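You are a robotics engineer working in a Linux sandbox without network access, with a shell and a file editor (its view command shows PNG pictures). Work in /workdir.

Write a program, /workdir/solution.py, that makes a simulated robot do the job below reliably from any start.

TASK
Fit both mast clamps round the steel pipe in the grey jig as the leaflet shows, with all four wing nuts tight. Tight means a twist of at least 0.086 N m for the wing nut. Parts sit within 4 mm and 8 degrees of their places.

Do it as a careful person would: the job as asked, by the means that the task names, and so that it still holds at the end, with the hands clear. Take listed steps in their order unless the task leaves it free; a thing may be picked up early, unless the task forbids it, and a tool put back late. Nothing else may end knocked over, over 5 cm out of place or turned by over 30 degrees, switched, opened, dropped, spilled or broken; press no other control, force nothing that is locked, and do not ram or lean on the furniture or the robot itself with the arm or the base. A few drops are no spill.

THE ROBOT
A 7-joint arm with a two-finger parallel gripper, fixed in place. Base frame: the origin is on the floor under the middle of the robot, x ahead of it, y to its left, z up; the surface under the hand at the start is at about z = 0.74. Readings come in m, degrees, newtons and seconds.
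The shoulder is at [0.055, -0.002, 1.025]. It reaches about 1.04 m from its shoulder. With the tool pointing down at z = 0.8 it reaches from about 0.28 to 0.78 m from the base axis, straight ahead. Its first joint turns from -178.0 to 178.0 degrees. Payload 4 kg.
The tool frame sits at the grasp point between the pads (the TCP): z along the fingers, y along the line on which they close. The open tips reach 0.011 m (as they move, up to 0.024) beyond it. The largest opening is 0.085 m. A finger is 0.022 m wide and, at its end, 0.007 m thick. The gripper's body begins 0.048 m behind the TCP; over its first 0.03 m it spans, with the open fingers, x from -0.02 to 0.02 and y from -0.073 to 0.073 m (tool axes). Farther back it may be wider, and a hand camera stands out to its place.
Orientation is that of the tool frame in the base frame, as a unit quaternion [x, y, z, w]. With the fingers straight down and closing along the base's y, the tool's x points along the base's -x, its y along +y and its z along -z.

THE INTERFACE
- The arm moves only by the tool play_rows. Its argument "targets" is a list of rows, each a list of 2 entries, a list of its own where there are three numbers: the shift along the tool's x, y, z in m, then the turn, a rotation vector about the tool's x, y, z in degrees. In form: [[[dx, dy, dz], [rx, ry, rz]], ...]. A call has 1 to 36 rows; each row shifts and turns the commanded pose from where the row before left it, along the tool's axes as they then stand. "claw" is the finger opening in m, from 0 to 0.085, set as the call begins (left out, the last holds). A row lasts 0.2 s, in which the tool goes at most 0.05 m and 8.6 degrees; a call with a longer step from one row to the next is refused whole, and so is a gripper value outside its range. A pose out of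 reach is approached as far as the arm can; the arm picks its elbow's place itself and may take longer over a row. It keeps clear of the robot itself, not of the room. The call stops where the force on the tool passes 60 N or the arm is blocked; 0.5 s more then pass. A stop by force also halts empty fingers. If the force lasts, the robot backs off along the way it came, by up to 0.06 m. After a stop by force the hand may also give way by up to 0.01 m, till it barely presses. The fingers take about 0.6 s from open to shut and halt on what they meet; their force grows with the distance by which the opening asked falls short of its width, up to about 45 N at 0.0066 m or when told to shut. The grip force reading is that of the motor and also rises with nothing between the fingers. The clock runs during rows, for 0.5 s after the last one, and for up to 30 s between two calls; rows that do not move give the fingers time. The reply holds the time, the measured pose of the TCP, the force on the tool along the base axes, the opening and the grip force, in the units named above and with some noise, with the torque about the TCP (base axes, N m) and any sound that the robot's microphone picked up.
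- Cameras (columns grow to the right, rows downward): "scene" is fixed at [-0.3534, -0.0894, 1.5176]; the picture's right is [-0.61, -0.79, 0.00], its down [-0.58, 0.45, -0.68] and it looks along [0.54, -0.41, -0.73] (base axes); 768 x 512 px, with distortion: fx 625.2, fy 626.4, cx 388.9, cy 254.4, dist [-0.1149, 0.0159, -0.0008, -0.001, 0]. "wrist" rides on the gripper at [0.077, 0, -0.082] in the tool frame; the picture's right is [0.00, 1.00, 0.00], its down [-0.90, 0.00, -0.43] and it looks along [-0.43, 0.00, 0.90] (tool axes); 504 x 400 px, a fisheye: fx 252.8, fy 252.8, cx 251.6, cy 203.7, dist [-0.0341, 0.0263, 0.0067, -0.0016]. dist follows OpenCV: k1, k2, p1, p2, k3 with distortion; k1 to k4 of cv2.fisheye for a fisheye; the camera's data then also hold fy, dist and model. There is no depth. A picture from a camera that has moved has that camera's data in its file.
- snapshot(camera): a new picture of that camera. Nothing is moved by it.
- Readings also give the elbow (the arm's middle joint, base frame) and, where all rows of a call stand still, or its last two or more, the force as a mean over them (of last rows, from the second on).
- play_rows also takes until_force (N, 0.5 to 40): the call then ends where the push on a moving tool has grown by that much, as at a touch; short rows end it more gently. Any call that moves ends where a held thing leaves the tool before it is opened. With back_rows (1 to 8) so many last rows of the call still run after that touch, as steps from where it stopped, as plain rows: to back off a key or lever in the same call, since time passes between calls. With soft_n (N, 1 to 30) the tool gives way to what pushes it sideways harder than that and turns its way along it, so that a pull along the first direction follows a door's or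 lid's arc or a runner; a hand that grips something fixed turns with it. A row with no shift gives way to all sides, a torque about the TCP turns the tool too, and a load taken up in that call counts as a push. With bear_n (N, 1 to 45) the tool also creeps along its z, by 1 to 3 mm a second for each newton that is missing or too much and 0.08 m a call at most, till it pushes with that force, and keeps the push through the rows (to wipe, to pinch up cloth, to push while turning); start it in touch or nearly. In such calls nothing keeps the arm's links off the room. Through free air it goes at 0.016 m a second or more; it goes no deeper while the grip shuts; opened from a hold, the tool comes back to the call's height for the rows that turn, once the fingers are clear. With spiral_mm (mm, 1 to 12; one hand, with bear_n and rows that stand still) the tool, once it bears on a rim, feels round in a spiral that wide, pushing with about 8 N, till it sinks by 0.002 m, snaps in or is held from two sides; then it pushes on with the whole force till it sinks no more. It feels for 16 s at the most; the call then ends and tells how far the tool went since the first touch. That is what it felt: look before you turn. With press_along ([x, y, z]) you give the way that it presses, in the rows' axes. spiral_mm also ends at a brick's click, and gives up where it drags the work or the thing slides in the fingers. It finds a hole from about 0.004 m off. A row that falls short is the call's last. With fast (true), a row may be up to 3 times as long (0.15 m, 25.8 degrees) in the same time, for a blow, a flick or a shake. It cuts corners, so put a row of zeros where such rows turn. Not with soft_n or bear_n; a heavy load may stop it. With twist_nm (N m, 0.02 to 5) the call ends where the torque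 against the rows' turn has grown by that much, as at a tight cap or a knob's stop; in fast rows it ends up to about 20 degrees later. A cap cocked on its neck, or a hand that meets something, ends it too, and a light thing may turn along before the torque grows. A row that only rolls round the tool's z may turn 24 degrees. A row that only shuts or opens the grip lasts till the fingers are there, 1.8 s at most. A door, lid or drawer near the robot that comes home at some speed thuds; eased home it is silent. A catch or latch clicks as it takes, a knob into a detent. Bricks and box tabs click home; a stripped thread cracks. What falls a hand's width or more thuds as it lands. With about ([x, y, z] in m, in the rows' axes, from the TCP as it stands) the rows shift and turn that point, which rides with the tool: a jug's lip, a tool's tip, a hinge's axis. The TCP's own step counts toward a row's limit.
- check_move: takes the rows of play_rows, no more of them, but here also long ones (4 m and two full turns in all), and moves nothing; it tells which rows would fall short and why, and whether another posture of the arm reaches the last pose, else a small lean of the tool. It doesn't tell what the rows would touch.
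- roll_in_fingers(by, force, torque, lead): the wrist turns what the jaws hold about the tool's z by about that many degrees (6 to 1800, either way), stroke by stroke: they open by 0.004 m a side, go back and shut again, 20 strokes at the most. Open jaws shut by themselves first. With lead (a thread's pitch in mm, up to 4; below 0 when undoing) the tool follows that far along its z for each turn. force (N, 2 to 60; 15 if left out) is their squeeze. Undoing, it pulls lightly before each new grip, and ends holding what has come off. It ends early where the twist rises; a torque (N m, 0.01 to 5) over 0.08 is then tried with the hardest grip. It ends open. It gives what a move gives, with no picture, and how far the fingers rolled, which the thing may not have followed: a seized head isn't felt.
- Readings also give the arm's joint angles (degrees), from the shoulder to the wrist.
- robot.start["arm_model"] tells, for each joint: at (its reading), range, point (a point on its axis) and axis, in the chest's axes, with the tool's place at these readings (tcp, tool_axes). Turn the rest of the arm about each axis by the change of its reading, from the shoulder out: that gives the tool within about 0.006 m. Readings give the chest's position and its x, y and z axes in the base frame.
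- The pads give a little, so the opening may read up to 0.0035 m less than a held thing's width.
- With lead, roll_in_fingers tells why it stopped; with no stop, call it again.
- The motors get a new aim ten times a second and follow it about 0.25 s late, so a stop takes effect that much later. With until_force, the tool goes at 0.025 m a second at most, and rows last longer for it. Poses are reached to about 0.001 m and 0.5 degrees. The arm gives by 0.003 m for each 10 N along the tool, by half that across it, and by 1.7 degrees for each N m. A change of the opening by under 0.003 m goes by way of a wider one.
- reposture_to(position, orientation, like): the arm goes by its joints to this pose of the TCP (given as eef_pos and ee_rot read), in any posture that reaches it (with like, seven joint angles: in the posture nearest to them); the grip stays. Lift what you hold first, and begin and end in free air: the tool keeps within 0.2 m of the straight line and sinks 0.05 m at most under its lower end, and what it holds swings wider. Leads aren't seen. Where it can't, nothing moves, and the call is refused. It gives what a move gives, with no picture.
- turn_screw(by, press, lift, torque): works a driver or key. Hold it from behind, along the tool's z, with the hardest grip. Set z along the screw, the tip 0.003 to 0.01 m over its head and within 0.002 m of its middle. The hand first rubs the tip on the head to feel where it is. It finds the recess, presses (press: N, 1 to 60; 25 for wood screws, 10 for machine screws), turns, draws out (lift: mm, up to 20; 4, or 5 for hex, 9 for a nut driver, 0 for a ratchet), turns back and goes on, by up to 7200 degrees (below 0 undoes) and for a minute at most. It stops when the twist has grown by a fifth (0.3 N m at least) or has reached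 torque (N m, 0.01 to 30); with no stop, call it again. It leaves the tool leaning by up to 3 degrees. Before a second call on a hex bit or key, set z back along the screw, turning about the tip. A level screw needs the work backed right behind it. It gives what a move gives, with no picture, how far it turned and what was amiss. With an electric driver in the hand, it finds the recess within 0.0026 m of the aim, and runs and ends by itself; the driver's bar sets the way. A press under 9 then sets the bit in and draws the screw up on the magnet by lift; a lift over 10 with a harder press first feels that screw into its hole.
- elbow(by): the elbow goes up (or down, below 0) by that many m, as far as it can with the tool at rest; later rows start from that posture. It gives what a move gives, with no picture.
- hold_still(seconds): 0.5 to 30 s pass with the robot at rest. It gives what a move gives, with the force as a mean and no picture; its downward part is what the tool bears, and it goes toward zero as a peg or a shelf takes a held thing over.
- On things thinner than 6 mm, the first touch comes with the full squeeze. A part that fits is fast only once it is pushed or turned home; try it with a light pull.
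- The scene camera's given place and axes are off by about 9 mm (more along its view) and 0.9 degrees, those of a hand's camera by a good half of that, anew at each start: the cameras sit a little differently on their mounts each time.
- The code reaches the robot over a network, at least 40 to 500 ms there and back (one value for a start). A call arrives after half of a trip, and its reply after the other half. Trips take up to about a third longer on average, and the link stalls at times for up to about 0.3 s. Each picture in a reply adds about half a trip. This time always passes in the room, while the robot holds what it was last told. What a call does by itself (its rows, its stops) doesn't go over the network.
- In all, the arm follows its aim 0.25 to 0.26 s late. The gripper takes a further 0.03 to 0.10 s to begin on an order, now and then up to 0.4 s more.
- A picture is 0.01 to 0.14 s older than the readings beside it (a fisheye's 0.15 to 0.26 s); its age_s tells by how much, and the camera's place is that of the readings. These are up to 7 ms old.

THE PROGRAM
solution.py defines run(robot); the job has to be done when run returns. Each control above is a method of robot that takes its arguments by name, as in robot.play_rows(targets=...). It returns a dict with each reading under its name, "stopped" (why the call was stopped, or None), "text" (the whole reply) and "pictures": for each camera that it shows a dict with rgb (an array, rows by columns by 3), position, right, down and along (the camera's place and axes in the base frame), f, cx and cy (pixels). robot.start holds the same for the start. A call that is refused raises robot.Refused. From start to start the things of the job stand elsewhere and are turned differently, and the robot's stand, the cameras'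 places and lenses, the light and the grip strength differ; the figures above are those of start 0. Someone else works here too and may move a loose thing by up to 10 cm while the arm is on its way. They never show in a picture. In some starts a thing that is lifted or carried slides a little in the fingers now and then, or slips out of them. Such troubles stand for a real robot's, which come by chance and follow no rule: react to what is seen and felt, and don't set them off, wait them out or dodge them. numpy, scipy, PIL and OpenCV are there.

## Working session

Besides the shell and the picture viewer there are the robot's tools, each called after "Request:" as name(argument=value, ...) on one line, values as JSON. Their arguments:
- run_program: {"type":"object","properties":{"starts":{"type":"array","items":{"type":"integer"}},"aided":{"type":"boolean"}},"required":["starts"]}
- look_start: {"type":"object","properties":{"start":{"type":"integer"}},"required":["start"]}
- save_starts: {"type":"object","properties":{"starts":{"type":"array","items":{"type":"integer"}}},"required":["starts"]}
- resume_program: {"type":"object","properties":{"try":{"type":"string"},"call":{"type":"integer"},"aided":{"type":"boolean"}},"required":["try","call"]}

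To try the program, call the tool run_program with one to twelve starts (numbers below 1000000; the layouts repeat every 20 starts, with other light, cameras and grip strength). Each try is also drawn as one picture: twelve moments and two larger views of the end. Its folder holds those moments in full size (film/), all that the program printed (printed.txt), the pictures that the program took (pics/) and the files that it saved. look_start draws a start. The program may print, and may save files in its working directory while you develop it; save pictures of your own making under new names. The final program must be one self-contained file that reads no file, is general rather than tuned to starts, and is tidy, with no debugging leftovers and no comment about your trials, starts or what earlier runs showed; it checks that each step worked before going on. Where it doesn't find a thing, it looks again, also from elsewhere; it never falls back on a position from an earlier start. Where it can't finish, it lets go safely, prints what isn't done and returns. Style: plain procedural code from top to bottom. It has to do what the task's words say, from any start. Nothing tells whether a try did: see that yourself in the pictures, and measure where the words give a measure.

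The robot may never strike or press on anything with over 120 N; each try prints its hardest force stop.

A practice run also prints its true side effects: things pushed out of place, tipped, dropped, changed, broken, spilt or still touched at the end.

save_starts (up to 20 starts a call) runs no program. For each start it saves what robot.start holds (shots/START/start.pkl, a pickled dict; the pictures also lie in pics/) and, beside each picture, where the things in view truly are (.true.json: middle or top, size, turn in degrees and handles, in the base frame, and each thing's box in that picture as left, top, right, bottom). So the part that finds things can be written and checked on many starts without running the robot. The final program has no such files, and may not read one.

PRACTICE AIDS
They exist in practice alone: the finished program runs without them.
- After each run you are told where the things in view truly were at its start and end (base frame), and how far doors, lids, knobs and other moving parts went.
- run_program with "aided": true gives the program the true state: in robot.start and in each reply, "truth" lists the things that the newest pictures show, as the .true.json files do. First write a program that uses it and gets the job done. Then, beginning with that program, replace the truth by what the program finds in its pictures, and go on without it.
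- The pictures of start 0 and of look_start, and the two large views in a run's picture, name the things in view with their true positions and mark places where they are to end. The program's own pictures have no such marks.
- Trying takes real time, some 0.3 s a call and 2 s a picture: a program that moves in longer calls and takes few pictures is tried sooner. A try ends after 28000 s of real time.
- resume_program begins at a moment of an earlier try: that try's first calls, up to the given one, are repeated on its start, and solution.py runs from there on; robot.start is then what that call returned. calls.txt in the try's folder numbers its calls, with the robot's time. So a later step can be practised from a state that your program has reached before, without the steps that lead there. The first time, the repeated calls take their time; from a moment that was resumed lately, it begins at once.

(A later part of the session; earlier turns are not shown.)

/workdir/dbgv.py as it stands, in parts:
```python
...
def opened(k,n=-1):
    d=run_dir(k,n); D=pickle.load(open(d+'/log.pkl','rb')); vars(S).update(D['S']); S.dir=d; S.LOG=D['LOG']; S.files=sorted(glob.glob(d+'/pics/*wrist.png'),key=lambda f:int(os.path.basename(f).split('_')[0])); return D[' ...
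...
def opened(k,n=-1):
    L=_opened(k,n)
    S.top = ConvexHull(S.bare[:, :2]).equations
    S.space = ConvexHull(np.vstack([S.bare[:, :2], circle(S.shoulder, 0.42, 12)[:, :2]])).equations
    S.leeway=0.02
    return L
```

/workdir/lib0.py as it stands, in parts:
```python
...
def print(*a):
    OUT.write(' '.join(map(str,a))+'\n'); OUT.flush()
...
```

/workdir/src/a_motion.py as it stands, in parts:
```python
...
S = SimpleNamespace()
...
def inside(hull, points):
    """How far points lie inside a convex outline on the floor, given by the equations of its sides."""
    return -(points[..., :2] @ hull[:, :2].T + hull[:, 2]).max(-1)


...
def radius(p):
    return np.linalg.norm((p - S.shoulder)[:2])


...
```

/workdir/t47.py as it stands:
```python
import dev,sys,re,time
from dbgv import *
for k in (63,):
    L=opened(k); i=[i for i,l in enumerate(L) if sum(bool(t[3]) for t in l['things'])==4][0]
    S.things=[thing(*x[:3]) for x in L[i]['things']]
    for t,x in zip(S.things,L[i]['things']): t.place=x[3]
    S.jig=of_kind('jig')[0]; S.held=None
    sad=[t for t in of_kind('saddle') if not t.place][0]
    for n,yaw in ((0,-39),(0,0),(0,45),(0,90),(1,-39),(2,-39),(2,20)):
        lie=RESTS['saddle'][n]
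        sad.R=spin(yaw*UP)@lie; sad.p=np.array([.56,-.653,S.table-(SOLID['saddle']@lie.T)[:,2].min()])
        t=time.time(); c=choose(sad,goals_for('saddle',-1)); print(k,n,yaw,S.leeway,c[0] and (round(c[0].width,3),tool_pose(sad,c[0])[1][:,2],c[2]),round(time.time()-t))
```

```bash
cd /workdir; cat src/h_job.py; cat src/dbg.py
```

```text
# ---------------------------------------------------------------- U-bolts, pipe and saddles

# For each kind: the height over its place at which it is clear of the assembly, the height from which it is
# felt down, the push that means a touch, and how far short of its place it may stop.
INSERTS = {"bolt": (0.08, 0.05, 6, 0.003), "pipe": (0.09, 0.07, 8, 0.01), "saddle": (0.05, 0.016, 6, 0.003)}
# Where to try, in the jig's axes, when a part does not go in.
OFFSETS = 0.0013 * np.array([0 * X, Y, -Y, X, -X])


def fetch(kind, station):
    """Lifts a loose part in a grip that it can be fitted with, putting it down and taking it anew if need be.
    Returns it, the number of the goal that suits the grip, and a view past it."""
    for _ in range(8):
        if kind not in S.sought or all(item.place for item in of_kind(kind)):
            search(kind)
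        loose_parts = [item for item in of_kind(kind) if not item.place]
        if not loose_parts:
            raise Setback(f"a {kind} was not found")
        item = min(loose_parts, key=lambda item: item.rank + radius(item.p))
        item.rank += 0.3
        views = locate(item)
        if toppled(item) and roll_over(item):
            continue
        goals = [] if kind == "nut" else goals_for(kind, station)
        hold, pose, final = choose(item, goals)
        if hold is None and kind == "nut" and rake_out(item):
            continue
        log("chosen", kind, hold and round(hold.width, 4), hold and hold.shut > 0, final, hold and posture(*tool_pose(item, hold)).round())
        grasp(item, hold, views)
        lift(item)
        view = check_hold(item)
        if final:
            return item, next((index for index, goal in enumerate(goals) if goal is pose), None), view
        put_down(item, pose, 0.008 if hold.shut else 0.02)
    raise Setback(f"there is no good grip on the {kind}")


def watch_jig(item, p, R, view):
    """Carries a part to near a pose, where the jig shows past it as far as can be, and finds the jig anew."""
    options = []
    for shift in [0 * X] + [0.06 * heading(a) for a in range(0, 360, 45)]:
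        at = drawn_in(p + shift, R)
        moved = SimpleNamespace(lens=view.lens, tcp=at, axes=R @ view.tool.T @ view.axes)
        shown = pick_pixels(view.free, outline(moved, S.jig, EDGES["jig"])[1], cv2.INTER_NEAREST).mean()
        free = reachable(at, R) and clearance([(at, R)], S.reply["opening"]) > 0.01
        options.append((min(shown, 0.7) - 3 * np.linalg.norm(shift) + free, at))
    travel(max(options, key=lambda option: option[0])[1], R)
    follow_jig([check_hold(item)], 0.05)


def insert(kind, station):
    """Fetches a part and lowers it into its place in the jig."""
    clear, start, force, slack = INSERTS[kind]
    item, variant, view = fetch(kind, station)
    p, R = hand_for(item, goals_for(kind, station)[variant])
    watch_jig(item, p + clear * UP, R, view)
    goal = goals_for(kind, station)[variant]
    p, R = hand_for(item, goal)
    travel(drawn_in(p + clear * UP, R), R)
    if kind != "pipe":
        check_hold(item)
    p, R = hand_for(item, goal)
    if not reachable(p, R) or room(p, R, item.hold.width, surroundings(item)) < -0.002:
        raise Setback(f"the {kind} has turned too far in the hand")
    for offset, yaw in [(0 * X, yaw) for yaw in (0, 3, -3)] + [(offset, 0) for offset in OFFSETS[1:]]:
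        p, R = hand_for(item, thing(kind, goal.p + S.jig.R @ offset, spin(yaw * UP) @ goal.R))
        if lower(p, R, start, force) < slack:
            item.place = (kind, station)
            release(item)
            return item
        must(move(np.r_[S.p[:2], p[2] + start], step=0.01))
    raise Setback(f"the {kind} does not go into its place")


def require(item, well):
    """Counts a part as loose again unless it sits well."""
    if not well:
        item.place, item.rank = None, -2
        raise Setback(f"the {item.kind} does not sit right")


def fit_bolt(station):
    bolt = fitted("bolt", station) or insert("bolt", station)
    goal = min(goals_for("bolt", station), key=lambda goal: np.linalg.norm(goal.R - bolt.R))
    bolt.p, bolt.R = goal.p, goal.R
    measure_legs(inspect(bolt, 0.15), bolt, 0.02)
    require(bolt, bolt.score > 0.33)


def pipe_offset(pipe):
    """How far the pipe lies off the jig's middle, in the jig's axes, and the views that show it."""
    views = inspect(pipe, 0.2)
    seen = sharpen(views, pipe)
    pipe.p, pipe.R, pipe.score = seen.p, seen.R, seen.score
    offset = (pipe.p - S.jig.p - PIPE_AXIS * UP) @ S.jig.R
    log("pipe", (offset * 1e3).round(1), round(pipe.score, 2), versus(pipe))
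    return offset, views


def fit_pipe():
    """Lays the pipe into the U-bolts, and shifts it till it is in the middle."""
    pipe = fitted("pipe", 0) or insert("pipe", 0)
    for tolerance in (0.0016, 0.002, 0.0025, 0.003):
        offset, views = pipe_offset(pipe)
        require(pipe, pipe.score > 0.35 and np.linalg.norm(offset[1:]) < 0.004 and abs(offset[0]) < 0.03)
        if abs(offset[0]) < tolerance:
            return
        hold = choose(pipe, [pipe])[0]
        grasp(pipe, hold, views)
        p, R = measured()
        must(nudge(0.005 * UP))
        lower(p - offset[0] * S.jig.R[:, 0], R, 0.005, 8)
        release(pipe)
    raise Setback("the pipe does not stay in the middle")


def check_saddle(station, distance):
    """Makes sure that a saddle sits on its U-bolt, and finds the tips of the legs in its holes."""
    saddle, bolt = fitted("saddle", station), fitted("bolt", station)
    views = inspect(bolt, distance)
    fit_edges(views, saddle, loose(0.002, 0.002, 2, 3))
    offset = saddle.p - goals_for("saddle", station)[0].p
    log("saddle", (offset @ S.jig.R * 1e3).round(1), (saddle.R[:, 2] @ S.jig.R).round(3), round(saddle.score, 2), versus(saddle))
    return views, saddle.score > 0.45 and np.linalg.norm(offset) < 0.004 and saddle.R[2, 2] > np.cos(np.radians(7))


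def fit_saddle(station):
    if not fitted("saddle", station):
        bolt = fitted("bolt", station)
        measure_legs(inspect(bolt, 0.14), bolt, 0.02)
        insert("saddle", station)
    require(fitted("saddle", station), check_saddle(station, 0.15)[1])


# ---------------------------------------------------------------- wing nuts

PITCH, NUT_START = 0.00125, SADDLE_TOP + 0.0064
# The fingers turn a nut by its wings, as a fork this wide and with this much slack, and go back wide open.
FORK, SLACK, WIDE = 0.019, 36, 0.048
SNUG, TIGHT = 0.06, 0.17


def upright_at(tip, twist):
    """Tool axes for working on a leg: straight down, or leaning as little as the reach allows."""
    for lean in range(12):
        R = with_twist(tip, pointing_down(0, lean, azimuth(tip) + 180), twist)
        if reachable(tip + 0.035 * UP, R):
            break
    return with_twist(tip + 0.02 * UP, R, twist)


def leg_tip(station, side):
    bolt = fitted("bolt", station)
    return bolt.p + side * LEG_Y * np.sign(bolt.R[:, 1] @ S.jig.R[:, 1]) * bolt.R[:, 1]


def takes_thread(nut, tip, R):
    """Presses a held nut lightly on a leg's tip and turns it. Tells whether it then holds against a pull."""
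    foot = nut.in_hand.p
    settle(tip + 0.005 * UP - R @ foot, R)
    free = mean_force()
    feel(-0.011 * UP, 3, 0.001)
    log("touch", ((carried(nut).p - tip) @ S.jig.R * 1e3).round(1), S.reply["ft_force"])
    must(nudge(-0.0008 * UP))
    roll(290, 0.001, foot, twist_nm=0.15)
    if not gripped(nut.hold):
        raise Setback("the wing nut has slipped out of the hand")
    log("turned", S.reply["stopped"], ((carried(nut).p - tip) @ S.jig.R * 1e3).round(1), S.reply["ft_force"], S.reply["torque"])
    down = np.r_[S.p[:2], measured()[0][2]]
    must(move(down + 0.0028 * UP))
    pull = (free - mean_force())[2]
    log("pull", round(pull, 1), ((carried(nut).p - tip) @ S.jig.R * 1e3).round(1))
    if pull > 1.5:
        must(move(down))
        return True
    must(nudge(0.004 * UP))
    must(roll(twist_at(S.p, S.R) - twist_at(S.p, R), 0, foot))
    return False


def start_nut(station, side):
    """Fetches a wing nut and starts it on a leg. The open hand stays round it."""
    measure_legs(check_saddle(station, 0.13)[0], fitted("bolt", station), 0.008)
    nut = fetch("nut", station)[0]
    for _ in range(3):
        tip = leg_tip(station, side)
        R = upright_at(tip, 150)
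        travel(drawn_in(tip + 0.03 * UP - R @ nut.in_hand.p, R), R)
        follow_jig([check_hold(nut)], 0.08)
        if np.linalg.norm(carried(nut).p - leg_tip(station, side) - 0.03 * UP) < 0.012:
            break
    if nut.in_hand.R[2, 2] > -np.cos(np.radians(12)):
        raise Setback("the wing nut has turned too far in the hand")
    source = nut.p, nut.R
    nut.place = ("nut", station, side)
    nut.p = np.r_[leg_tip(station, side)[:2], S.table + NUT_START]
    for offset in OFFSETS:
        if takes_thread(nut, leg_tip(station, side) + S.jig.R @ offset, R):
            at, S.held = carried(nut), None
            nut.p, nut.R = np.r_[at.p[:2], nut.p[2]], spin(bearing(at.R[:, 0]) * UP)
            must(rest(3, claw=WIDE))
            return nut
    nut.p, nut.R, nut.place = *source, None
    raise Setback("the wing nut does not take the thread")


def fork_pose(nut):
    """The pose in which the fingers, loosely round a nut, just meet its wings; from there it can be turned furthest."""
    R = upright_at(nut.p, 0)
    behind = wrap(bearing(nut.R[:, 0]) - SLACK - bearing(R[:, 0]) - 45, 180) + 45
    R = R @ spin(-behind * UP)
    return nut.p + 0.007 * UP - finger_tip(FORK) * R[:, 2], R


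def reach_nut(nut):
    """Brings the open hand round a nut that is on its leg."""
    for _ in range(3):
        p, R = fork_pose(nut)
        travel(p - 0.04 * R[:, 2], R, claw=WIDE)
        follow_jig([look()], 0.08)
        p, R = fork_pose(nut)
        if np.linalg.norm(p - 0.04 * R[:, 2] - S.p) < 0.01:
            break
    settle(p - 0.018 * R[:, 2], R)
    if feel(0.018 * R[:, 2], 4):
        raise Setback("the fingers met something beside the wing nut")


def stroke(nut, torque, step):
    """Turns a nut by its wings, by half a turn at most. Tells whether the twist rose by this torque."""
    p, R = fork_pose(nut)
    must(roll(twist_at(S.p, S.R) - twist_at(p, R), claw=WIDE, before=2))
    settle(p, R, 0.001)
    degrees = min(180, twist_at(p, R) + 150)
    stopped = roll(degrees, degrees / 360 * PITCH, claw=FORK, before=3, twist_nm=torque, step=step)
    tight = "the torque grew" in (stopped or "")
    if not tight:
        must(stopped, "left the tool")
    turned = (bearing(R[:, 0]) - bearing(measured()[1][:, 0]) + 30) % 360 - 30
    nut.R = spin(-turned * UP) @ nut.R
    nut.p = np.r_[nut.p[:2], max(nut.p[2] - turned / 360 * PITCH, S.table + SADDLE_TOP - 0.002)]
    log("stroke", round(turned), bool(stopped), S.reply["torque"], S.reply["ft_force"], S.reply["opening"], round((nut.p[2] - S.table) * 1e3, 1))
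    return tight


def leave_nut():
    must(roll(-12), "left the tool")
    must(rest(2, claw=WIDE))
    must(nudge(-0.03 * S.R[:, 2], 0.015))


def gap_under(nut):
    """How far a nut is from the saddle, going by the turns that it has made."""
    return nut.p[2] - S.table - SADDLE_TOP


def fit_nut(station, side):
    """Runs a nut down: the first of a clamp nearly to the saddle, the second till both are snug."""
    nut = fitted("nut", station, side)
    if nut:
        reach_nut(nut)
    else:
        nut = start_nut(station, side)
    paired = fitted("nut", station, -side)
    for _ in range(20):
        if gap_under(nut) < (-0.0015 if paired else 0.0006) or stroke(nut, SNUG, 22.5) and gap_under(nut) < 0.002:
            return leave_nut()
    raise Setback("the wing nut does not run down")


def tighten_nut(station, side):
    if not fitted("nut", station, side):
        fit_nut(station, side)
    nut = fitted("nut", station, side)
    reach_nut(nut)
    tight = any(stroke(nut, TIGHT, 8) for _ in range(12))
    leave_nut()
    require(nut, tight)


# ---------------------------------------------------------------- the job

TRIES = 12


def check_assembly():
    if not all(check_saddle(station, 0.17)[1] for station in (1, -1)):
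        raise Setback("a saddle does not show in its place")
    if np.linalg.norm(pipe_offset(fitted("pipe", 0))[0]) > 0.004:
        raise Setback("the pipe is off the middle")


def withdraw():
    overview([np.clip(wrap(azimuth(S.p) - S.middle), -20, 20)])


def attempt(step, *arguments):
    """Does a step. After a setback it puts back what it holds, and tries again."""
    for _ in range(TRIES):
        try:
            log("##", step.__name__, arguments)
            if S.held:
                put_down(S.held, S.held, np.inf)
            step(*arguments)
            return True
        except (Setback, S.robot.Refused) as setback:
            print("Setback:", setback)
            log("SETBACK", setback)
            back_off()
    return False


def let_go():
    """Lowers what is still in the hand till it touches, and leaves it there."""
    if S.held:
        nudge((S.table - S.p[2]) * UP, 0.004, until_force=3)
        S.held = None
        back_off()


def begin(robot):
    S.robot, S.reply, S.held, S.calibrated, S.table = robot, robot.start, None, False, 0.74
    S.things, S.doubted, S.sought, S.cloth = [], [], set(), np.zeros((0, 4))
    S.top, S.space, S.leeway = -UP[None], -UP[None], LEEWAYS[0]
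    S.p, S.R = measured()
    learn_arm(robot.start)
    view = make_view(robot.start["pictures"]["wrist"], robot.start)
    S.mount = np.r_[view.axes.T @ view.tool @ CAMERA, 0, 0, 0]
    scene = robot.start["pictures"]["scene"]
    along = np.array(scene["along"])
    S.middle = azimuth(scene["position"] + along * (S.table - scene["position"][2]) / along[2])


def run(robot):
    begin(robot)
    legs = list(product((1, -1), repeat=2))
    steps = [("find the jig and the parts", survey)]
    steps += [("set a U-bolt into the jig", fit_bolt, station) for station in (1, -1)]
    steps += [("lay the pipe into the U-bolts", fit_pipe)]
    steps += [("set a saddle on a U-bolt", fit_saddle, station) for station in (1, -1)]
    steps += [("run a wing nut down", fit_nut, *leg) for leg in legs]
    steps += [("tighten a wing nut", tighten_nut, *leg) for leg in legs]
    steps += [("make sure that a wing nut is still tight", tighten_nut, *leg) for leg in legs]
    steps += [("look the assembly over", check_assembly)]
    steps = steps[:STOP]
    while steps and attempt(*steps[0][1:]):
        steps.pop(0)
    if not attempt(withdraw):
        let_go()
    undone = dict.fromkeys(step[0] for step in steps)
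    print("Not done: " + "; ".join(undone) if undone else "Both clamps are fitted and tight.")


import pickle as _pickle, traceback as _tb
_OUT = open('out.txt', 'w'); _ROWS = open('rows.txt', 'w')
LOG = []; TRUTH = [None]
def log(*a):
    with np.printoptions(precision=4, suppress=True, linewidth=200):
        s = ' '.join(map(str, a)).replace('np.float64', '') + '\n'
    _OUT.write('%.0f p%d ' % (S.reply['time_s'], len(LOG) - 1) + s); _OUT.flush(); _ROWS.write(s)
def note(*a):
    r = S.reply; p, R = measured()
    extra = ' | '.join(l for l in r['text'].split('\n') if l.split(':')[0] not in ('time_s','eef_pos','ee_rot','ft_force','torque','opening','finger_force','joint angles','elbow','chest position','chest axes',"joints allow a turn about the tool's z of"))
    with np.printoptions(precision=4, suppress=True, linewidth=200):
        _ROWS.write(' '.join(map(str, ('   ', r['time_s'], *a, r['eef_pos'], 'e', ((p - S.p) * 1e3).round(1), turn_between(S.R, R).round(1), 'F', r['ft_force'], r['torque'], 'op', r['opening'], 'q', np.round(r['joint angles']).astype(int), posture(p, R).round().astype(int), extra))) + '\n'); _ROWS.flush()
def keep(shot):
    TRUTH[0] = shot.get('truth')
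    pic = dict(shot['pictures']['wrist']); pic.pop('rgb')
    LOG.append(dict(pic=pic, r={k: v for k, v in S.reply.items() if k != 'pictures'}, truth=shot.get('truth'), mount=S.mount.copy(), held=S.held and (S.held.kind, S.held.in_hand.p, S.held.in_hand.R),
                    things=[(t.kind, t.p.copy(), t.R.copy(), t.place) for t in getattr(S, 'things', [])]))
def versus(item):
    name = {'nut': 'wing nut', 'saddle': 'pipe saddle', 'bolt': 'u-bolt', 'pipe': 'short steel pipe'}[item.kind]
    c = item.p + item.R @ {'nut': .0095 * UP, 'saddle': -.012 * UP, 'bolt': -.038 * UP, 'pipe': 0 * UP}[item.kind]
    T = [t for t in TRUTH[0] or [] if t['name'] == name]
    if not T: return ''
    t = min(T, key=lambda t: np.linalg.norm(c - t['centre']))
    return 'vs %s tilt %s' % (((c - t['centre']) * 1e3).round(1), t['tilt'])
_run = run
def run(robot):
    try: _run(robot)
    except Exception:
        log(_tb.format_exc()); print(_tb.format_exc()[-400:])
    _pickle.dump(dict(LOG=LOG, S={k: v for k, v in vars(S).items() if k not in ('robot', 'reply')}), open('log.pkl', 'wb'))
def keep_trials(t): S.trials = t
```

```bash
cd /workdir; cat src/g_hand.py
```

```text
# ---------------------------------------------------------------- taking and putting

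def nudge(shift, step=0.04, **options):
    """Goes by a shift from the commanded pose."""
    return move(S.p + shift, step=step, **options)


def feel(shift, force, step=0.004):
    """Goes slowly by a shift, till something pushes back. Tells whether it did."""
    start, axes = S.p, S.R
    stopped = nudge(shift, step, until_force=force)
    must(stopped, "as much as was asked")
    if stopped:
        S.p, S.R = start + unit(shift) * ((S.p - start) @ unit(shift)), axes
    return bool(stopped)


def carried(item):
    """The pose of a held part, as the hand stands now."""
    p, R = measured()
    return thing(item.kind, p + R @ item.in_hand.p, R @ item.in_hand.R)


def hand_for(item, goal):
    """The pose of the tool that brings a held part to a goal."""
    R = goal.R @ item.in_hand.R.T
    return goal.p - R @ item.in_hand.p, R


def gripped(hold):
    """Whether the fingers stand as wide as they should in this grip."""
    least = hold.width - 0.0035 if hold.shut else 0.0012
    return least < S.reply["opening"] < hold.width + 0.0035


def slid(item, view):
    """Where a view shows a held part to be. It is likeliest to have slid down or turned between the pads."""
    before = carried(item)
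    _, y, z = view.tool.T
    pads = view.tcp + (finger_tip(view.opening) - 0.005) * z
    down = unit(y[2] * y - UP)
    aside = np.cross(y, down)
    pairs = np.array(list(product(np.arange(-0.002, 0.0101, 0.001), np.arange(-0.008, 0.0081, 0.001))))
    shifts, odds = pairs @ [down, aside], np.abs(pairs) @ [4, 12]
    trials = []
    for pitch in range(-30, 31, 3):
        trial = thing(item.kind, pads + spin(pitch * y) @ (before.p - pads), spin(pitch * y) @ before.R)
        scores = agreement([view], trial, shifts, 2.0) - odds - 0.003 * abs(pitch)
        trial.p, trial.score = trial.p + shifts[scores.argmax()], scores.max()
        trials.append(trial)
    none = np.zeros(3)
    freedom = np.array([np.r_[0.0007 * down, none], np.r_[0.0003 * aside, none], np.r_[0.0002 * y, none],
                        np.r_[np.radians(1) * np.cross(y, before.p - pads), y]])
    trials = [max(trials, key=lambda t: t.score), before]
    return max((fit_edges([view], trial, freedom, (3, 2, 1.5)) for trial in trials), key=lambda t: t.score)


def check_hold(item):
    """Makes sure that a part is still in the hand, and notes how it has slid there. Returns a view past it."""
    view = look()
    if not gripped(item.hold):
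        raise Setback(f"the {item.kind} has slipped out of the hand")
    if item.hold.shut:
        whole = mask_hand(SimpleNamespace(**vars(view)))
        best, before = slid(item, whole), carried(item)
        before.score = agreement([whole], before)[0]
        log("hold", item.kind, view.opening, round(before.score, 2), round(best.score, 2), ((best.p - before.p) @ view.tool * 1e3).round(1),
            (turn_between(before.R, best.R) @ before.R.T @ view.tool).round(1), versus(before))
        if best.score < 0.25:
            raise Setback(f"the {item.kind} is not in the hand as it should be")
        if best.score > before.score + (0.18 if item.kind == "nut" else 0.13):
            item.in_hand = thing(item.kind, (best.p - view.tcp) @ view.tool, view.tool.T @ best.R)
    return view


def grasp(item, hold, views):
    """Shuts the fingers on a part that these views show."""
    if hold is None:
        raise Setback(f"there is no way to grip the {item.kind}")
    p, R = tool_pose(laid_flat(item), hold)
    travel(drawn_in(p - 0.045 * R[:, 2], R), R, claw=max(hold.opening, 0.05))
    view, score = look(), item.score
    fit_edges(views + [view], item, loose(0.002, 0.001, 3, 1))
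    log("before grip", item.kind, round(item.score, 2), round(agreement([view], item)[0], 2), versus(item))
    if agreement([view], item)[0] < 0.55 * score:
        raise Setback(f"the {item.kind} has moved")
    flat = laid_flat(item)
    p, R = tool_pose(flat, hold)
    gap = p[2] + finger_tip(hold.width) * R[2, 2] - 0.011 * abs(R[2, 0]) - ground(item.p[None])[0]
    if 0 < gap < 0.0015:  # a thin part that lies flat is only caught by fingers that brush what it lies on
        p = p - (gap + 0.0003) * UP
    item.snags.append(hold)
    must(rest(2, claw=hold.opening))
    settle(p - 0.022 * R[:, 2], R, 0.0012)
    if feel(0.021 * R[:, 2], 4):
        raise Setback(f"the fingers met something beside the {item.kind}")
    settle(p, R, 0.001)
    must(rest(3, claw=hold.shut))
    if not gripped(hold):
        raise Setback(f"the fingers missed the {item.kind}")
    item.snags, item.rank = item.snags[:-1] if hold.shut else [], -1
    item.hold, item.in_hand, S.held = hold, thing(item.kind, (flat.p - p) @ R, R.T @ flat.R), item


def lift(item):
    """Lifts a part that has just been gripped. If it weighs too much, something has come along: all is put back."""
    p = S.p
    must(move(drawn_in(p + 0.035 * UP, S.R), step=0.015))
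    if -S.reply["ft_force"][2] > (6 if item.kind == "pipe" else 3.5):
        must(move(p, step=0.01))
        release(item)
        item.snags.append(item.hold)
        raise Setback(f"something came along with the {item.kind}")


def release(item):
    """Opens the fingers and draws the hand back."""
    at = carried(item)
    item.p, item.R, S.held = at.p, at.R, None
    must(rest(3, claw=item.hold.opening))
    must(nudge(-0.03 * S.R[:, 2], 0.012), "fell short")


def lower(p, R, height, force):
    """Lowers the tool to a pose from a height, till something touches. Returns how far above the pose that is."""
    settle(p + height * UP, R)
    feel(-(height + 0.003) * UP, force)
    log("lowered", round((measured()[0][2] - p[2]) * 1e3, 1), S.reply["ft_force"])
    return measured()[0][2] - p[2]


def put_down(item, pose, slack):
    """Sets a held part down on the table or a tray, where it may touch by slack too early."""
    p, R = tool_pose(pose, item.hold)
    travel(drawn_in(p + 0.04 * UP, R), R)
    if lower(p, R, 0.03, 3) > slack:
        S.bare = S.bare[np.linalg.norm((S.bare[:, :3] - middle(pose))[:, :2], axis=1) > 0.07]
        raise Setback(f"something is in the way of the {item.kind}")
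    release(item)


def draw_over(nut, start, way, length, yaws, leans):
    """Presses the shut finger tips on the top of a nut and draws them along. Tells whether there was room for that."""
    points = surroundings(nut)
    for lean, yaw in product(leans, yaws):
        R = pointing_down(bearing(way) + yaw, lean, bearing(way))
        p = start - finger_tip(0) * R[:, 2]
        end = p + (length + 0.004) * way - (start[2] - body(nut)[:, 2].min() - 0.004 - lean / 7000) * UP
        if all(reachable(at, R) and room(at, R, 0, points) > 0 for at in (p - 0.02 * R[:, 2], p, end)):
            break
    else:
        return False
    travel(p - 0.02 * R[:, 2], R, claw=0)
    settle(p, R, 0.0006)
    shifts = np.r_[np.zeros(4), np.arange(0.0009, length, 0.0009)]
    stopped = follow([(S.p + shift * way, S.R) for shift in shifts], bear_n=4, press_along=(-S.R[2]).tolist())
    S.p, nut.p = np.r_[S.p[:2], measured()[0][2]], nut.p + 0.6 * length * way
    must(stopped, "fell short")
    must(nudge(0.004 * way + 0.001 * UP, 0.002))
    must(nudge(-0.03 * R[:, 2], 0.01))
    log("rolled", lean, length)
    return True


def roll_over(nut):
    """Rolls a toppled nut onto its foot. Tells whether there was room for that."""
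    flat = laid_flat(nut)
    foot, way = -flat.R[:, 2], unit(np.cross(flat.R[:, 0], UP))
    way = way if way @ foot >= 0 else -way
    rim = flat.p + 0.008 * ((foot @ way) * UP - foot[2] * way)
    length = 0.026 if foot[2] > 0.3 else 0.015
    return flat is not nut and draw_over(nut, rim + 0.006 * way, way, length, (0, 180), [0])


def rake_out(nut):
    """Draws a nut that lies too near the assembly to be gripped away from it. Tells whether there was room for that."""
    side = S.jig.R[:, 1] * np.sign((nut.p - S.jig.p) @ S.jig.R[:, 1])
    top = np.r_[middle(nut)[:2], body(nut)[:, 2].max()]
    ways = [spin(yaw * UP) @ side for yaw in (0, 30, -30, 60, -60, 90, -90)]
    return any(draw_over(nut, top - 0.004 * way + aside * side, way, 0.028, (90, -90), (0, 12, 24, 36, 45))
               for aside, way in product((0, 0.004, 0.008), ways))


def back_off():
    """Gets the hand out into free air after a setback, with nothing in it that it has not lifted."""
    item = S.held
    if item and S.reply["opening"] < item.hold.shut + 0.0012:
        item.p, item.place, S.held = np.r_[carried(item).p[:2], item.p[2]], None, None
    elif item and item.place:
        S.held = None
    if not S.held:
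        rest(3, claw=min(0.085, S.reply["opening"] + 0.012))
        nudge(-0.025 * S.R[:, 2], 0.012)
    move(drawn_in(S.p + 0.03 * UP, S.R), step=0.015)
    S.p, S.R = measured()
```

```bash
cd /workdir; cat src/f_look.py
```

```text
# ---------------------------------------------------------------- looking round

# The camera's place on the tool, and the way from there to the middle of what the fingers leave in view.
CAMERA, SIGHT = np.array([0.077, 0.0, -0.082]), unit(np.array([-0.15, 0, 1]))
COUNTS = {"pipe": 1, "saddle": 2, "bolt": 2, "nut": 4}
# Rounds of pictures from high up: the headings from the middle of the work place, and how far out the hand is.
SWEEPS = (((-40, -13, 13, 40), 0.47), ((-60, -30, 0, 30, 60), 0.4), ((-50, -25, 0, 25, 50), 0.56))


def of_kind(kind):
    return [item for item in S.things if item.kind == kind]


def lookalikes(kind, without=None):
    """The known things that could be mistaken for one of this kind."""
    return [item for item in others(without) if item.kind == "leaflet" or LOOKS[item.kind][0] == LOOKS[kind][0]]


def overview(offsets, reach=0.47):
    """Pictures from high up, at these headings from the middle of the work place."""
    views = []
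    for offset in sorted(offsets, reverse=wrap(azimuth(S.p) - S.middle) > 0):
        a = S.middle + offset
        p = S.shoulder + reach * heading(a)
        p[2] = S.table + 0.28
        travel(p, pointing_down(a, 35 if reach > 0.45 else 15, a + 180), claw=0.085)
        views.append(look())
    return views


def viewpoint(target, distance, twist, lean, toward):
    """The pose from which the camera has a place in full view, or None if the hand cannot be there."""
    a = azimuth(target)
    R = pointing_down(a + twist, lean, a + toward)
    p = target - R @ (CAMERA + distance * SIGHT)
    p[2] = max(p[2], S.table + 0.075)
    near = drawn_in(p, R)
    if np.linalg.norm(near - p) < 0.06 and reachable(near, R) and well_bent(posture(near, R)):
        if clearance([(near, R)], 0.085) > 0.012:
            return near, R
    return None


def hiding(target, sight, points):
    """How many of these points lie before a place, for a look along sight."""
    before = (target - points) @ sight
    return np.sum((before > 0.02) & (np.linalg.norm(points + before[:, None] * sight - target, axis=1) < 0.012))


def look_at(target, distance, past, avoid=None):
    """A picture of a place, past these things, from as steeply above as can be, but not from where avoid was taken."""
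    points = np.vstack([body(item) for item in past] + [target])
    a, options = azimuth(target), []
    for twist, lean in product(range(-120, 121, 30), (0, 10, 20, 30, 40)):
        for toward in (180, 110, -110, 0) if lean else (180,):
            hidden = hiding(target, pointing_down(a + twist, lean, a + toward) @ SIGHT, points)
            cost = abs(twist - twist_at(S.p, S.R)) / 100 + lean / 15 + 0.3 * (toward != 180) + min(4, hidden / 6)
            options += [(cost + 40 * further, distance + further, twist, lean, toward) for further in (0, 0.04, 0.09)]
    for _, *option in sorted(options):
        pose = viewpoint(target, *option)
        if pose is None:
            continue
        sight = unit(target - pose[0] - pose[1] @ CAMERA)
        if avoid is None or sight @ unit(target - eye(avoid)) < np.cos(np.radians(19)):
            travel(*pose, claw=None if S.held else 0.085)
            return look()
    raise Setback("no place to look from")


def look_twice(target, distance, past=()):
    first = look_at(target, distance, past)
    return [first, look_at(target, distance, past, first)]


def calibrate():
    """Finds the jig exactly, and with it how the camera really sits on the hand."""
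    views, mount = [], S.mount
    stands = ((-150, 0, 0, 0.2), (-60, 25, -60, 0.21), (-60, 25, 180, 0.18), (30, 0, 0, 0.16),
              (30, 30, 90, 0.22), (120, 25, 120, 0.18), (150, 0, 0, 0.24), (150, 25, -90, 0.22))
    for twist, lean, toward, distance in stands:
        for share, further in product((1, 0.6, 0.3), (0, 0.05)):
            pose = viewpoint(S.jig.p + PLATE_TOP * UP, distance + further, twist * share, lean, toward)
            if pose is not None:
                travel(*pose)
                views.append(look())
                break
    fit_edges(views, S.jig, loose(0.01, 0.01, 3), (16, 10, 6, 4, 3, 2, 1.5, 1.5), mount=np.array([0.005] * 3 + [0.01] * 3))
    log("calibrated", len(views), S.mount, S.jig.p, S.jig.score)
    if len(views) < 4 or S.jig.score < 0.6:
        S.mount = mount
        raise Setback("the jig does not show clearly")
    if S.jig.R[:, 0] @ heading(azimuth(S.jig.p)) < 0:  # x points to the farther clamp, which is fitted first
        S.jig.R = S.jig.R @ spin(180 * UP)
    S.calibrated, S.table = True, S.jig.p[2]
    return views


def survey():
    """Finds the jig, the parts and what stands round them."""
    S.things, S.cloth, views = [], np.zeros((0, 4)), []
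    for sweep in SWEEPS:
        views += overview(*sweep)
        learn_wood(views)
        leaflet = find(views, "leaflet")
        jig = find(views, "jig", besides=leaflet)
        if leaflet and jig:
            break
    if not jig:
        raise Setback("the jig was not found")
    S.jig, S.things = jig[0], leaflet + jig
    map_table(views)
    views = [mask_hand(view) for view in views + calibrate()]
    map_table(views)
    leaflet = find(views, "leaflet") or leaflet
    S.things = leaflet + jig + find(views, "tray", 2)
    for kind, count in COUNTS.items():
        S.things += find(views, kind, count, besides=lookalikes(kind))
    S.things = [item for item in S.things if item.kind != "tray"] + find_trays(views, of_kind("bolt"))
    log("survey", [(t.kind, t.p.round(3).tolist(), round(t.score, 2)) for t in S.things])


def on_saddle(views, saddle, without_nut=None):
    """The stray nut that stands, lies or leans on a fitted saddle, in a list; an empty one if there is none."""
    views = [without(view, [nut for nut in of_kind("nut") if nut is not without_nut]) for view in views]
    lies = RESTS["nut"] + [spin(48 * heading(way)) for way in range(0, 360, 30)]
    trials = [sharpen(views, thing("nut", saddle.p + saddle.R @ [x, y, -(SOLID["nut"] @ lie[2]).min()], saddle.R @ lie))
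              for x, y, lie in product(np.arange(-0.036, 0.037, 0.012), (-0.007, 0.007), lies)]
    for trial in trials:
        shown = [pick_pixels(view.free, project(view, body(trial)), cv2.INTER_NEAREST) for view in views]
        trial.merit = trial.score * np.sqrt(np.mean(shown))
    best = max(trials, key=lambda t: t.merit)
    log("on saddle", round(best.merit, 2))
    return [best] if best.merit > 0.52 else []


def find_near(views, kind, centre, item=None):
    """What close views show of a loose part at a place or round about, however it lies; in a list."""
    besides, hints = lookalikes(kind, item), [item] if item else []
    for half in (0.06, 0.17):
        found = find(views, kind, 1, centre, half, besides, True, hints)
        if found and found[0].merit > 0.45:
            break
    score = found[0].score if found else 0
    if score < 0.62:
        odd = lodged(views) if kind == "pipe" else tumbled(views, kind, centre, besides)
        log("odd", kind, round(score, 2), [(t.p.round(3), t.R[2].round(2), round(t.score, 2)) for t in odd])
        return [trial for trial in odd if trial.score > score + 0.1] or found
    return found


def missing(kind):
    return COUNTS[kind] - len(of_kind(kind))


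def search(kind):
    """Looks everywhere for the parts of a kind that are not accounted for: on the assembly first.
    What the last search took for one, and a closer look did not bear out, is passed over."""
    S.sought.add(kind)
    known = len(S.things)
    for saddle in of_kind("saddle") if kind == "nut" else []:
        if missing(kind):
            S.things += on_saddle(look_twice(saddle.p, 0.15), saddle)
    for side in (0, 1, -1) if kind == "nut" else (0,):
        if missing(kind):
            centre = S.jig.p + S.jig.R @ [0, side * 0.028, 0.02]
            views = look_twice(centre, 0.19, S.things) if side else look_twice(centre, 0.21)
            S.things += [item for item in find_near(views, kind, centre) if item.score > 0.55]
    for sweep in SWEEPS:
        if missing(kind):
            found = find(overview(*sweep), kind, missing(kind), besides=lookalikes(kind) + S.doubted, fallen=True)
            log("search", kind, [(t.p.round(3), round(t.merit, 2)) for t in found])
            S.things += found
    S.doubted = [] if missing(kind) else S.doubted + [copy_of(item) for item in S.things[known:]]
    for item in S.things[known:]:
        item.rank = -1


def locate(item):
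    """Finds a loose part anew from close by. Returns the views that show it. A part that does not show is struck off."""
    try:
        for _ in range(3):
            centre = middle(item)
            views = look_twice(centre, 0.2 if item.kind == "pipe" else 0.16, others(item))
            found = []
            if item.kind == "nut" and centre[2] > S.table + SADDLE_TOP:
                found = on_saddle(views, min(of_kind("saddle"), key=lambda saddle: np.linalg.norm(saddle.p - centre)), item)
            found = found or find_near(views, item.kind, centre, item)
            if not found:
                break
            item.p, item.R, item.score = found[0].p, found[0].R, found[0].score
            scores = [agreement([view], item)[0] for view in views]
            log("located", item.kind, item.p, item.R[2].round(2), round(getattr(found[0], 'merit', 0), 2), np.round(scores, 2), versus(item))
            if np.linalg.norm(middle(item) - centre) < 0.03 and min(scores) > 0.4:
                S.doubted = []
                return views
        raise Setback(f"the {item.kind} is not where it was")
    except Setback:
        S.things = others(item)
        S.sought.discard(item.kind)
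        raise


def jig_shows(views, jig):
    """Whether both the long and the short edges of the jig's plate are there, as far as they can be seen."""
    scores = []
    for edges in (EDGES["jig"][np.abs(EDGES["jig"][:, axis]) > 0.5] for axis in (3, 4)):
        match, seen = np.hstack([edge_match(view, *outline(view, jig, edges)[1:], 1.0) for view in views])
        scores.append((match.sum() + 3) / (seen.sum() + 6))
    return min(scores) > 0.33


def follow_jig(views, gain=0.0):
    """Brings the pose of the jig, and of all that is in it, up to date, if its edges then match better by gain.
    Tells whether it is still about where it was."""
    parts = [item for item in S.things if item.place]
    views = [without(view, parts) for view in views]
    jig = fit_edges(views, copy_of(S.jig), loose(0.003, 0, 1.5), (6, 4, 3, 2, 1.5))
    if not jig_shows(views, jig):
        log("jig lost")
        views, gain = look_twice(S.jig.p, 0.24), 0.0
        found = find(views, "jig", 3, S.jig.p, 0.25, of_kind("leaflet"), hints=[S.jig])
        jig = next((jig for jig in found if inside(S.top, jig.p) > -0.04), None)
        if jig is None:
            raise Setback("the jig does not show clearly")
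        if jig.R[:, 0] @ S.jig.R[:, 0] < 0:
            jig.R = jig.R @ spin(180 * UP)
    turn, origin = jig.R @ S.jig.R.T, S.jig.p
    log("jig", ((jig.p - origin) * 1e3).round(1), turn_between(S.jig.R, jig.R)[2].round(2), round(jig.score, 2), round(agreement(views, S.jig)[0], 2))
    if agreement(views, jig)[0] > agreement(views, S.jig)[0] + gain:
        for item in parts + [S.jig]:
            item.p, item.R = jig.p + turn @ (item.p - origin), turn @ item.R
    return np.linalg.norm(S.jig.p - origin) < 0.01


def inspect(item, distance):
    """Two views of a part in the jig, by which the jig is also found anew."""
    for _ in range(3):
        views = look_twice(item.p, distance)
        if follow_jig(views):
            return views
    raise Setback("the jig does not stay in its place")


def leg_edges(length, tips=(LEG_Y * Y, -LEG_Y * Y)):
    """The ends of a U-bolt's legs."""
    return np.vstack([np.vstack([rod_sides(tip, tip - length * UP, ROD, 0.0015), circle(tip, 0.0036, 20)]) for tip in tips])


def measure_legs(views, bolt, length):
    """Finds a U-bolt that stands in the jig by as much of its legs as shows."""
    edges = leg_edges(length)
    across, along = S.jig.R[:, 1], S.jig.R[:, 0]
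    shifts = np.array([a * across + b * along for a in np.arange(-0.003, 0.0031, 0.0005) for b in (-0.0005, 0, 0.0005)])
    bolt.p = bolt.p + shifts[agreement(views, bolt, shifts, edges=edges).argmax()]
    none = np.zeros(3)
    freedom = np.array([np.r_[0.0015 * across, none], np.r_[0.0005 * along, none], np.r_[0.0005 * UP, none],
                        np.r_[none, 1.5 * along], np.r_[none, 0.4 * UP]])
    fit_edges(views, bolt, freedom, (2, 1.5, 1.5), edges)
    log("legs", ((bolt.p - S.jig.p) @ S.jig.R * 1e3).round(1), (bolt.R[:, 2] @ S.jig.R).round(3), round(bolt.score, 2), versus(bolt))
```

```bash
cd /workdir; cat dbgv.py | head -40; cat sh.sh; ls runs | tail -15; ls runs/* | tail -8; nproc; uptime
```

```text
from dev import *
import PIL.Image as I
def run_dir(k,n=-1): return sorted(glob.glob(f'/workdir/runs/*_start{k}'))[n]
def opened(k,n=-1):
    d=run_dir(k,n); D=pickle.load(open(d+'/log.pkl','rb')); vars(S).update(D['S']); S.dir=d; S.LOG=D['LOG']; S.files=sorted(glob.glob(d+'/pics/*wrist.png'),key=lambda f:int(os.path.basename(f).split('_')[0])); return D['LOG']
def getv(i):
    l=S.LOG[i]; off=len(S.files)-len(S.LOG); pic=dict(l['pic'],rgb=np.array(I.open(S.files[i+off]).convert('RGB')))
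    return mask_hand(make_view(pic,l['r']))
def gett(i):
    l=S.LOG[i]; T=[thing(k,p,R) for k,p,R,f in l['things']]
    if l['held']:
        k,p,R=l['held']; v=getv(i); T=[thing(k,v.tcp+v.tool@p,v.tool@R)]+T
    return T
_opened=opened
def opened(k,n=-1):
    L=_opened(k,n)
    S.top = ConvexHull(S.bare[:, :2]).equations
    S.space = ConvexHull(np.vstack([S.bare[:, :2], circle(S.shoulder, 0.42, 12)[:, :2]])).equations
    S.leeway=0.02
    return L
#!/bin/bash
# sh.sh start [grep-pattern] : show out.txt of the latest run of a start
cut -c1-${W:-170} $(ls -d /workdir/runs/*_start$1 | tail -1)/out.txt | grep -v travel | grep -E "${2:-.}"
042_start65
042_start66
042_start67
042_start68
042_start69
043_start120
043_start121
043_start122
043_start123
043_start124
043_start125
043_start126
043_start127
043_start128
043_start129
printed.txt
solution.py

runs/043_start129:
calls.txt
film.png
printed.txt
solution.py
2
 11:50:00 up 18 min,  0 users,  load average: 0.09, 0.04, 0.01
```

```bash
cd /workdir; grep -n "def map_table" -A32 src/d_find.py; grep -n "def inside" -A6 src/*.py; cat > t48.py <<'E'
import dev,sys,re,time
from dbgv import *
L=opened(63)
print(inside(S.top,np.array([.56,-.653,.74])), inside(S.space,np.array([.56,-.653,.74])), radius(np.array([.56,-.653,.74])))
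print(S.top.round(3))
E
python t48.py; time python t47.py; cat runs/043_start123/printed.txt
```

```text
261:def map_table(views):
262-    """Notes where the table is bare, with the distance to its edge or to cloth, and the space that cloth may fill.
263-    Walls may stand anywhere beyond the table and the robot's own place."""
264-    centre = S.shoulder + 0.5 * heading(S.middle)
265-    grid = table_grid(centre, 0.75, 0.01, S.table)
266-    images = [np.maximum.reduce([stuff(view, name) for name in ("wood", "red", "brass")]) for view in views]
267-    wood, seen = mosaic(views, images, grid)
268-    clear = ndimage.distance_transform_edt(seen & (wood > 0.5)) * 0.01
269-    S.bare = np.dstack([grid, clear])[clear > 0.04]
270-    S.top = ConvexHull(S.bare[:, :2]).equations
271-    S.space = ConvexHull(np.vstack([S.bare[:, :2], circle(S.shoulder, 0.42, 12)[:, :2]])).equations
272-    images = [cv2.morphologyEx(stuff(view, "cloth"), cv2.MORPH_CLOSE, np.ones((15, 15), np.uint8)) for view in views]
273-    layers = []
274-    filled = np.ones(grid.shape[:2], bool)
275-    for z in np.arange(0.005, 0.13, 0.01):
276-        pixels = [project(view, grid + z * UP) for view in views]
277-        shown = np.array([pick_pixels(view.free, at, cv2.INTER_NEAREST) for view, at in zip(views, pixels)]) > 0
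278-        cloth = np.array([pick_pixels(image, at) for image, at in zip(images, pixels)]) > 0.5
279-        filled = ndimage.binary_dilation(filled) & (cloth | ~shown).all(0) & shown.any(0)
280-        layers.append(grid[filled] + z * UP)
281-    S.cloth = np.insert(np.vstack(layers), 3, 0, axis=1)
282-
283-
284-def in_red(view):
285-    """The view with nothing in it but the outlines of what is red."""
286-    plain = SimpleNamespace(**vars(view))
287-    plain.colour = np.repeat(np.clip(view.colour[..., 1:2] - S.wood[1], 0.1, 0.45), 3, axis=2)
288-    return with_slopes(plain)
src/a_motion.py:54:def inside(hull, points):
src/a_motion.py-55-    """How far points lie inside a convex outline on the floor, given by the equations of its sides."""
src/a_motion.py-56-    return -(points[..., :2] @ hull[:, :2].T + hull[:, 2]).max(-1)
src/a_motion.py-57-
src/a_motion.py-58-
src/a_motion.py-59-def pointing_down(yaw, lean=0.0, toward=0.0):
src/a_motion.py-60-    """Tool axes with x heading to yaw, the back of the hand then leaning toward a heading."""
-0.005791798882960886 -0.005791798882960886 0.8224222881221059
[[-1.    0.    0.43]
 [-0.    1.   -0.76]
 [-1.   -0.07  0.4 ]
 [-0.05 -1.   -0.62]
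 [ 1.   -0.09 -1.19]
 [ 0.89 -0.45 -1.26]]
63 0 -39 0.032 (np.float64(0.071), array([ 0.13, -0.48, -0.87]), False) 1
63 0 0 0.032 (0.082, array([-0.  , -0.59, -0.81]), np.False_) 1
63 0 45 0.02 (np.float64(0.078), array([-0.  , -0.5 , -0.87]), False) 0
63 0 90 0.02 (0.028, array([-0.  , -0.41, -0.91]), np.False_) 1
63 1 -39 0.032 (np.float64(0.071), array([ 0.13, -0.48, -0.87]), False) 1
63 2 -39 0.02 (np.float64(0.074), array([-0.  , -0.5 , -0.87]), False) 0
63 2 20 0.02 (0.082, array([ 0.28, -0.76, -0.59]), np.False_) 2
Setback: the jig does not show clearly
Setback: a move was stopped: stopped in row 16: the held thing left the tool; the commanded pose is now the measured one
Setback: a move was stopped: stopped in row 1: the held thing left the tool; the commanded pose is now the measured one
Setback: a move was stopped: the held thing left the tool; the commanded pose is now the measured one
Setback: there is no way to grip the saddle
Setback: there is no way to grip the saddle
Setback: there is no way to grip the saddle
Setback: there is no way to grip the saddle
Setback: there is no way to grip the saddle
Setback: there is no way to grip the saddle
Setback: there is no way to grip the saddle
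Setback: there is no way to grip the saddle
Setback: there is no way to grip the saddle
Not done: set a saddle on a U-bolt; run a wing nut down; tighten a wing nut; make sure that a wing nut is still tight; look the assembly over
real	0m6.744s
user	0m6.857s
sys	0m0.088s
```

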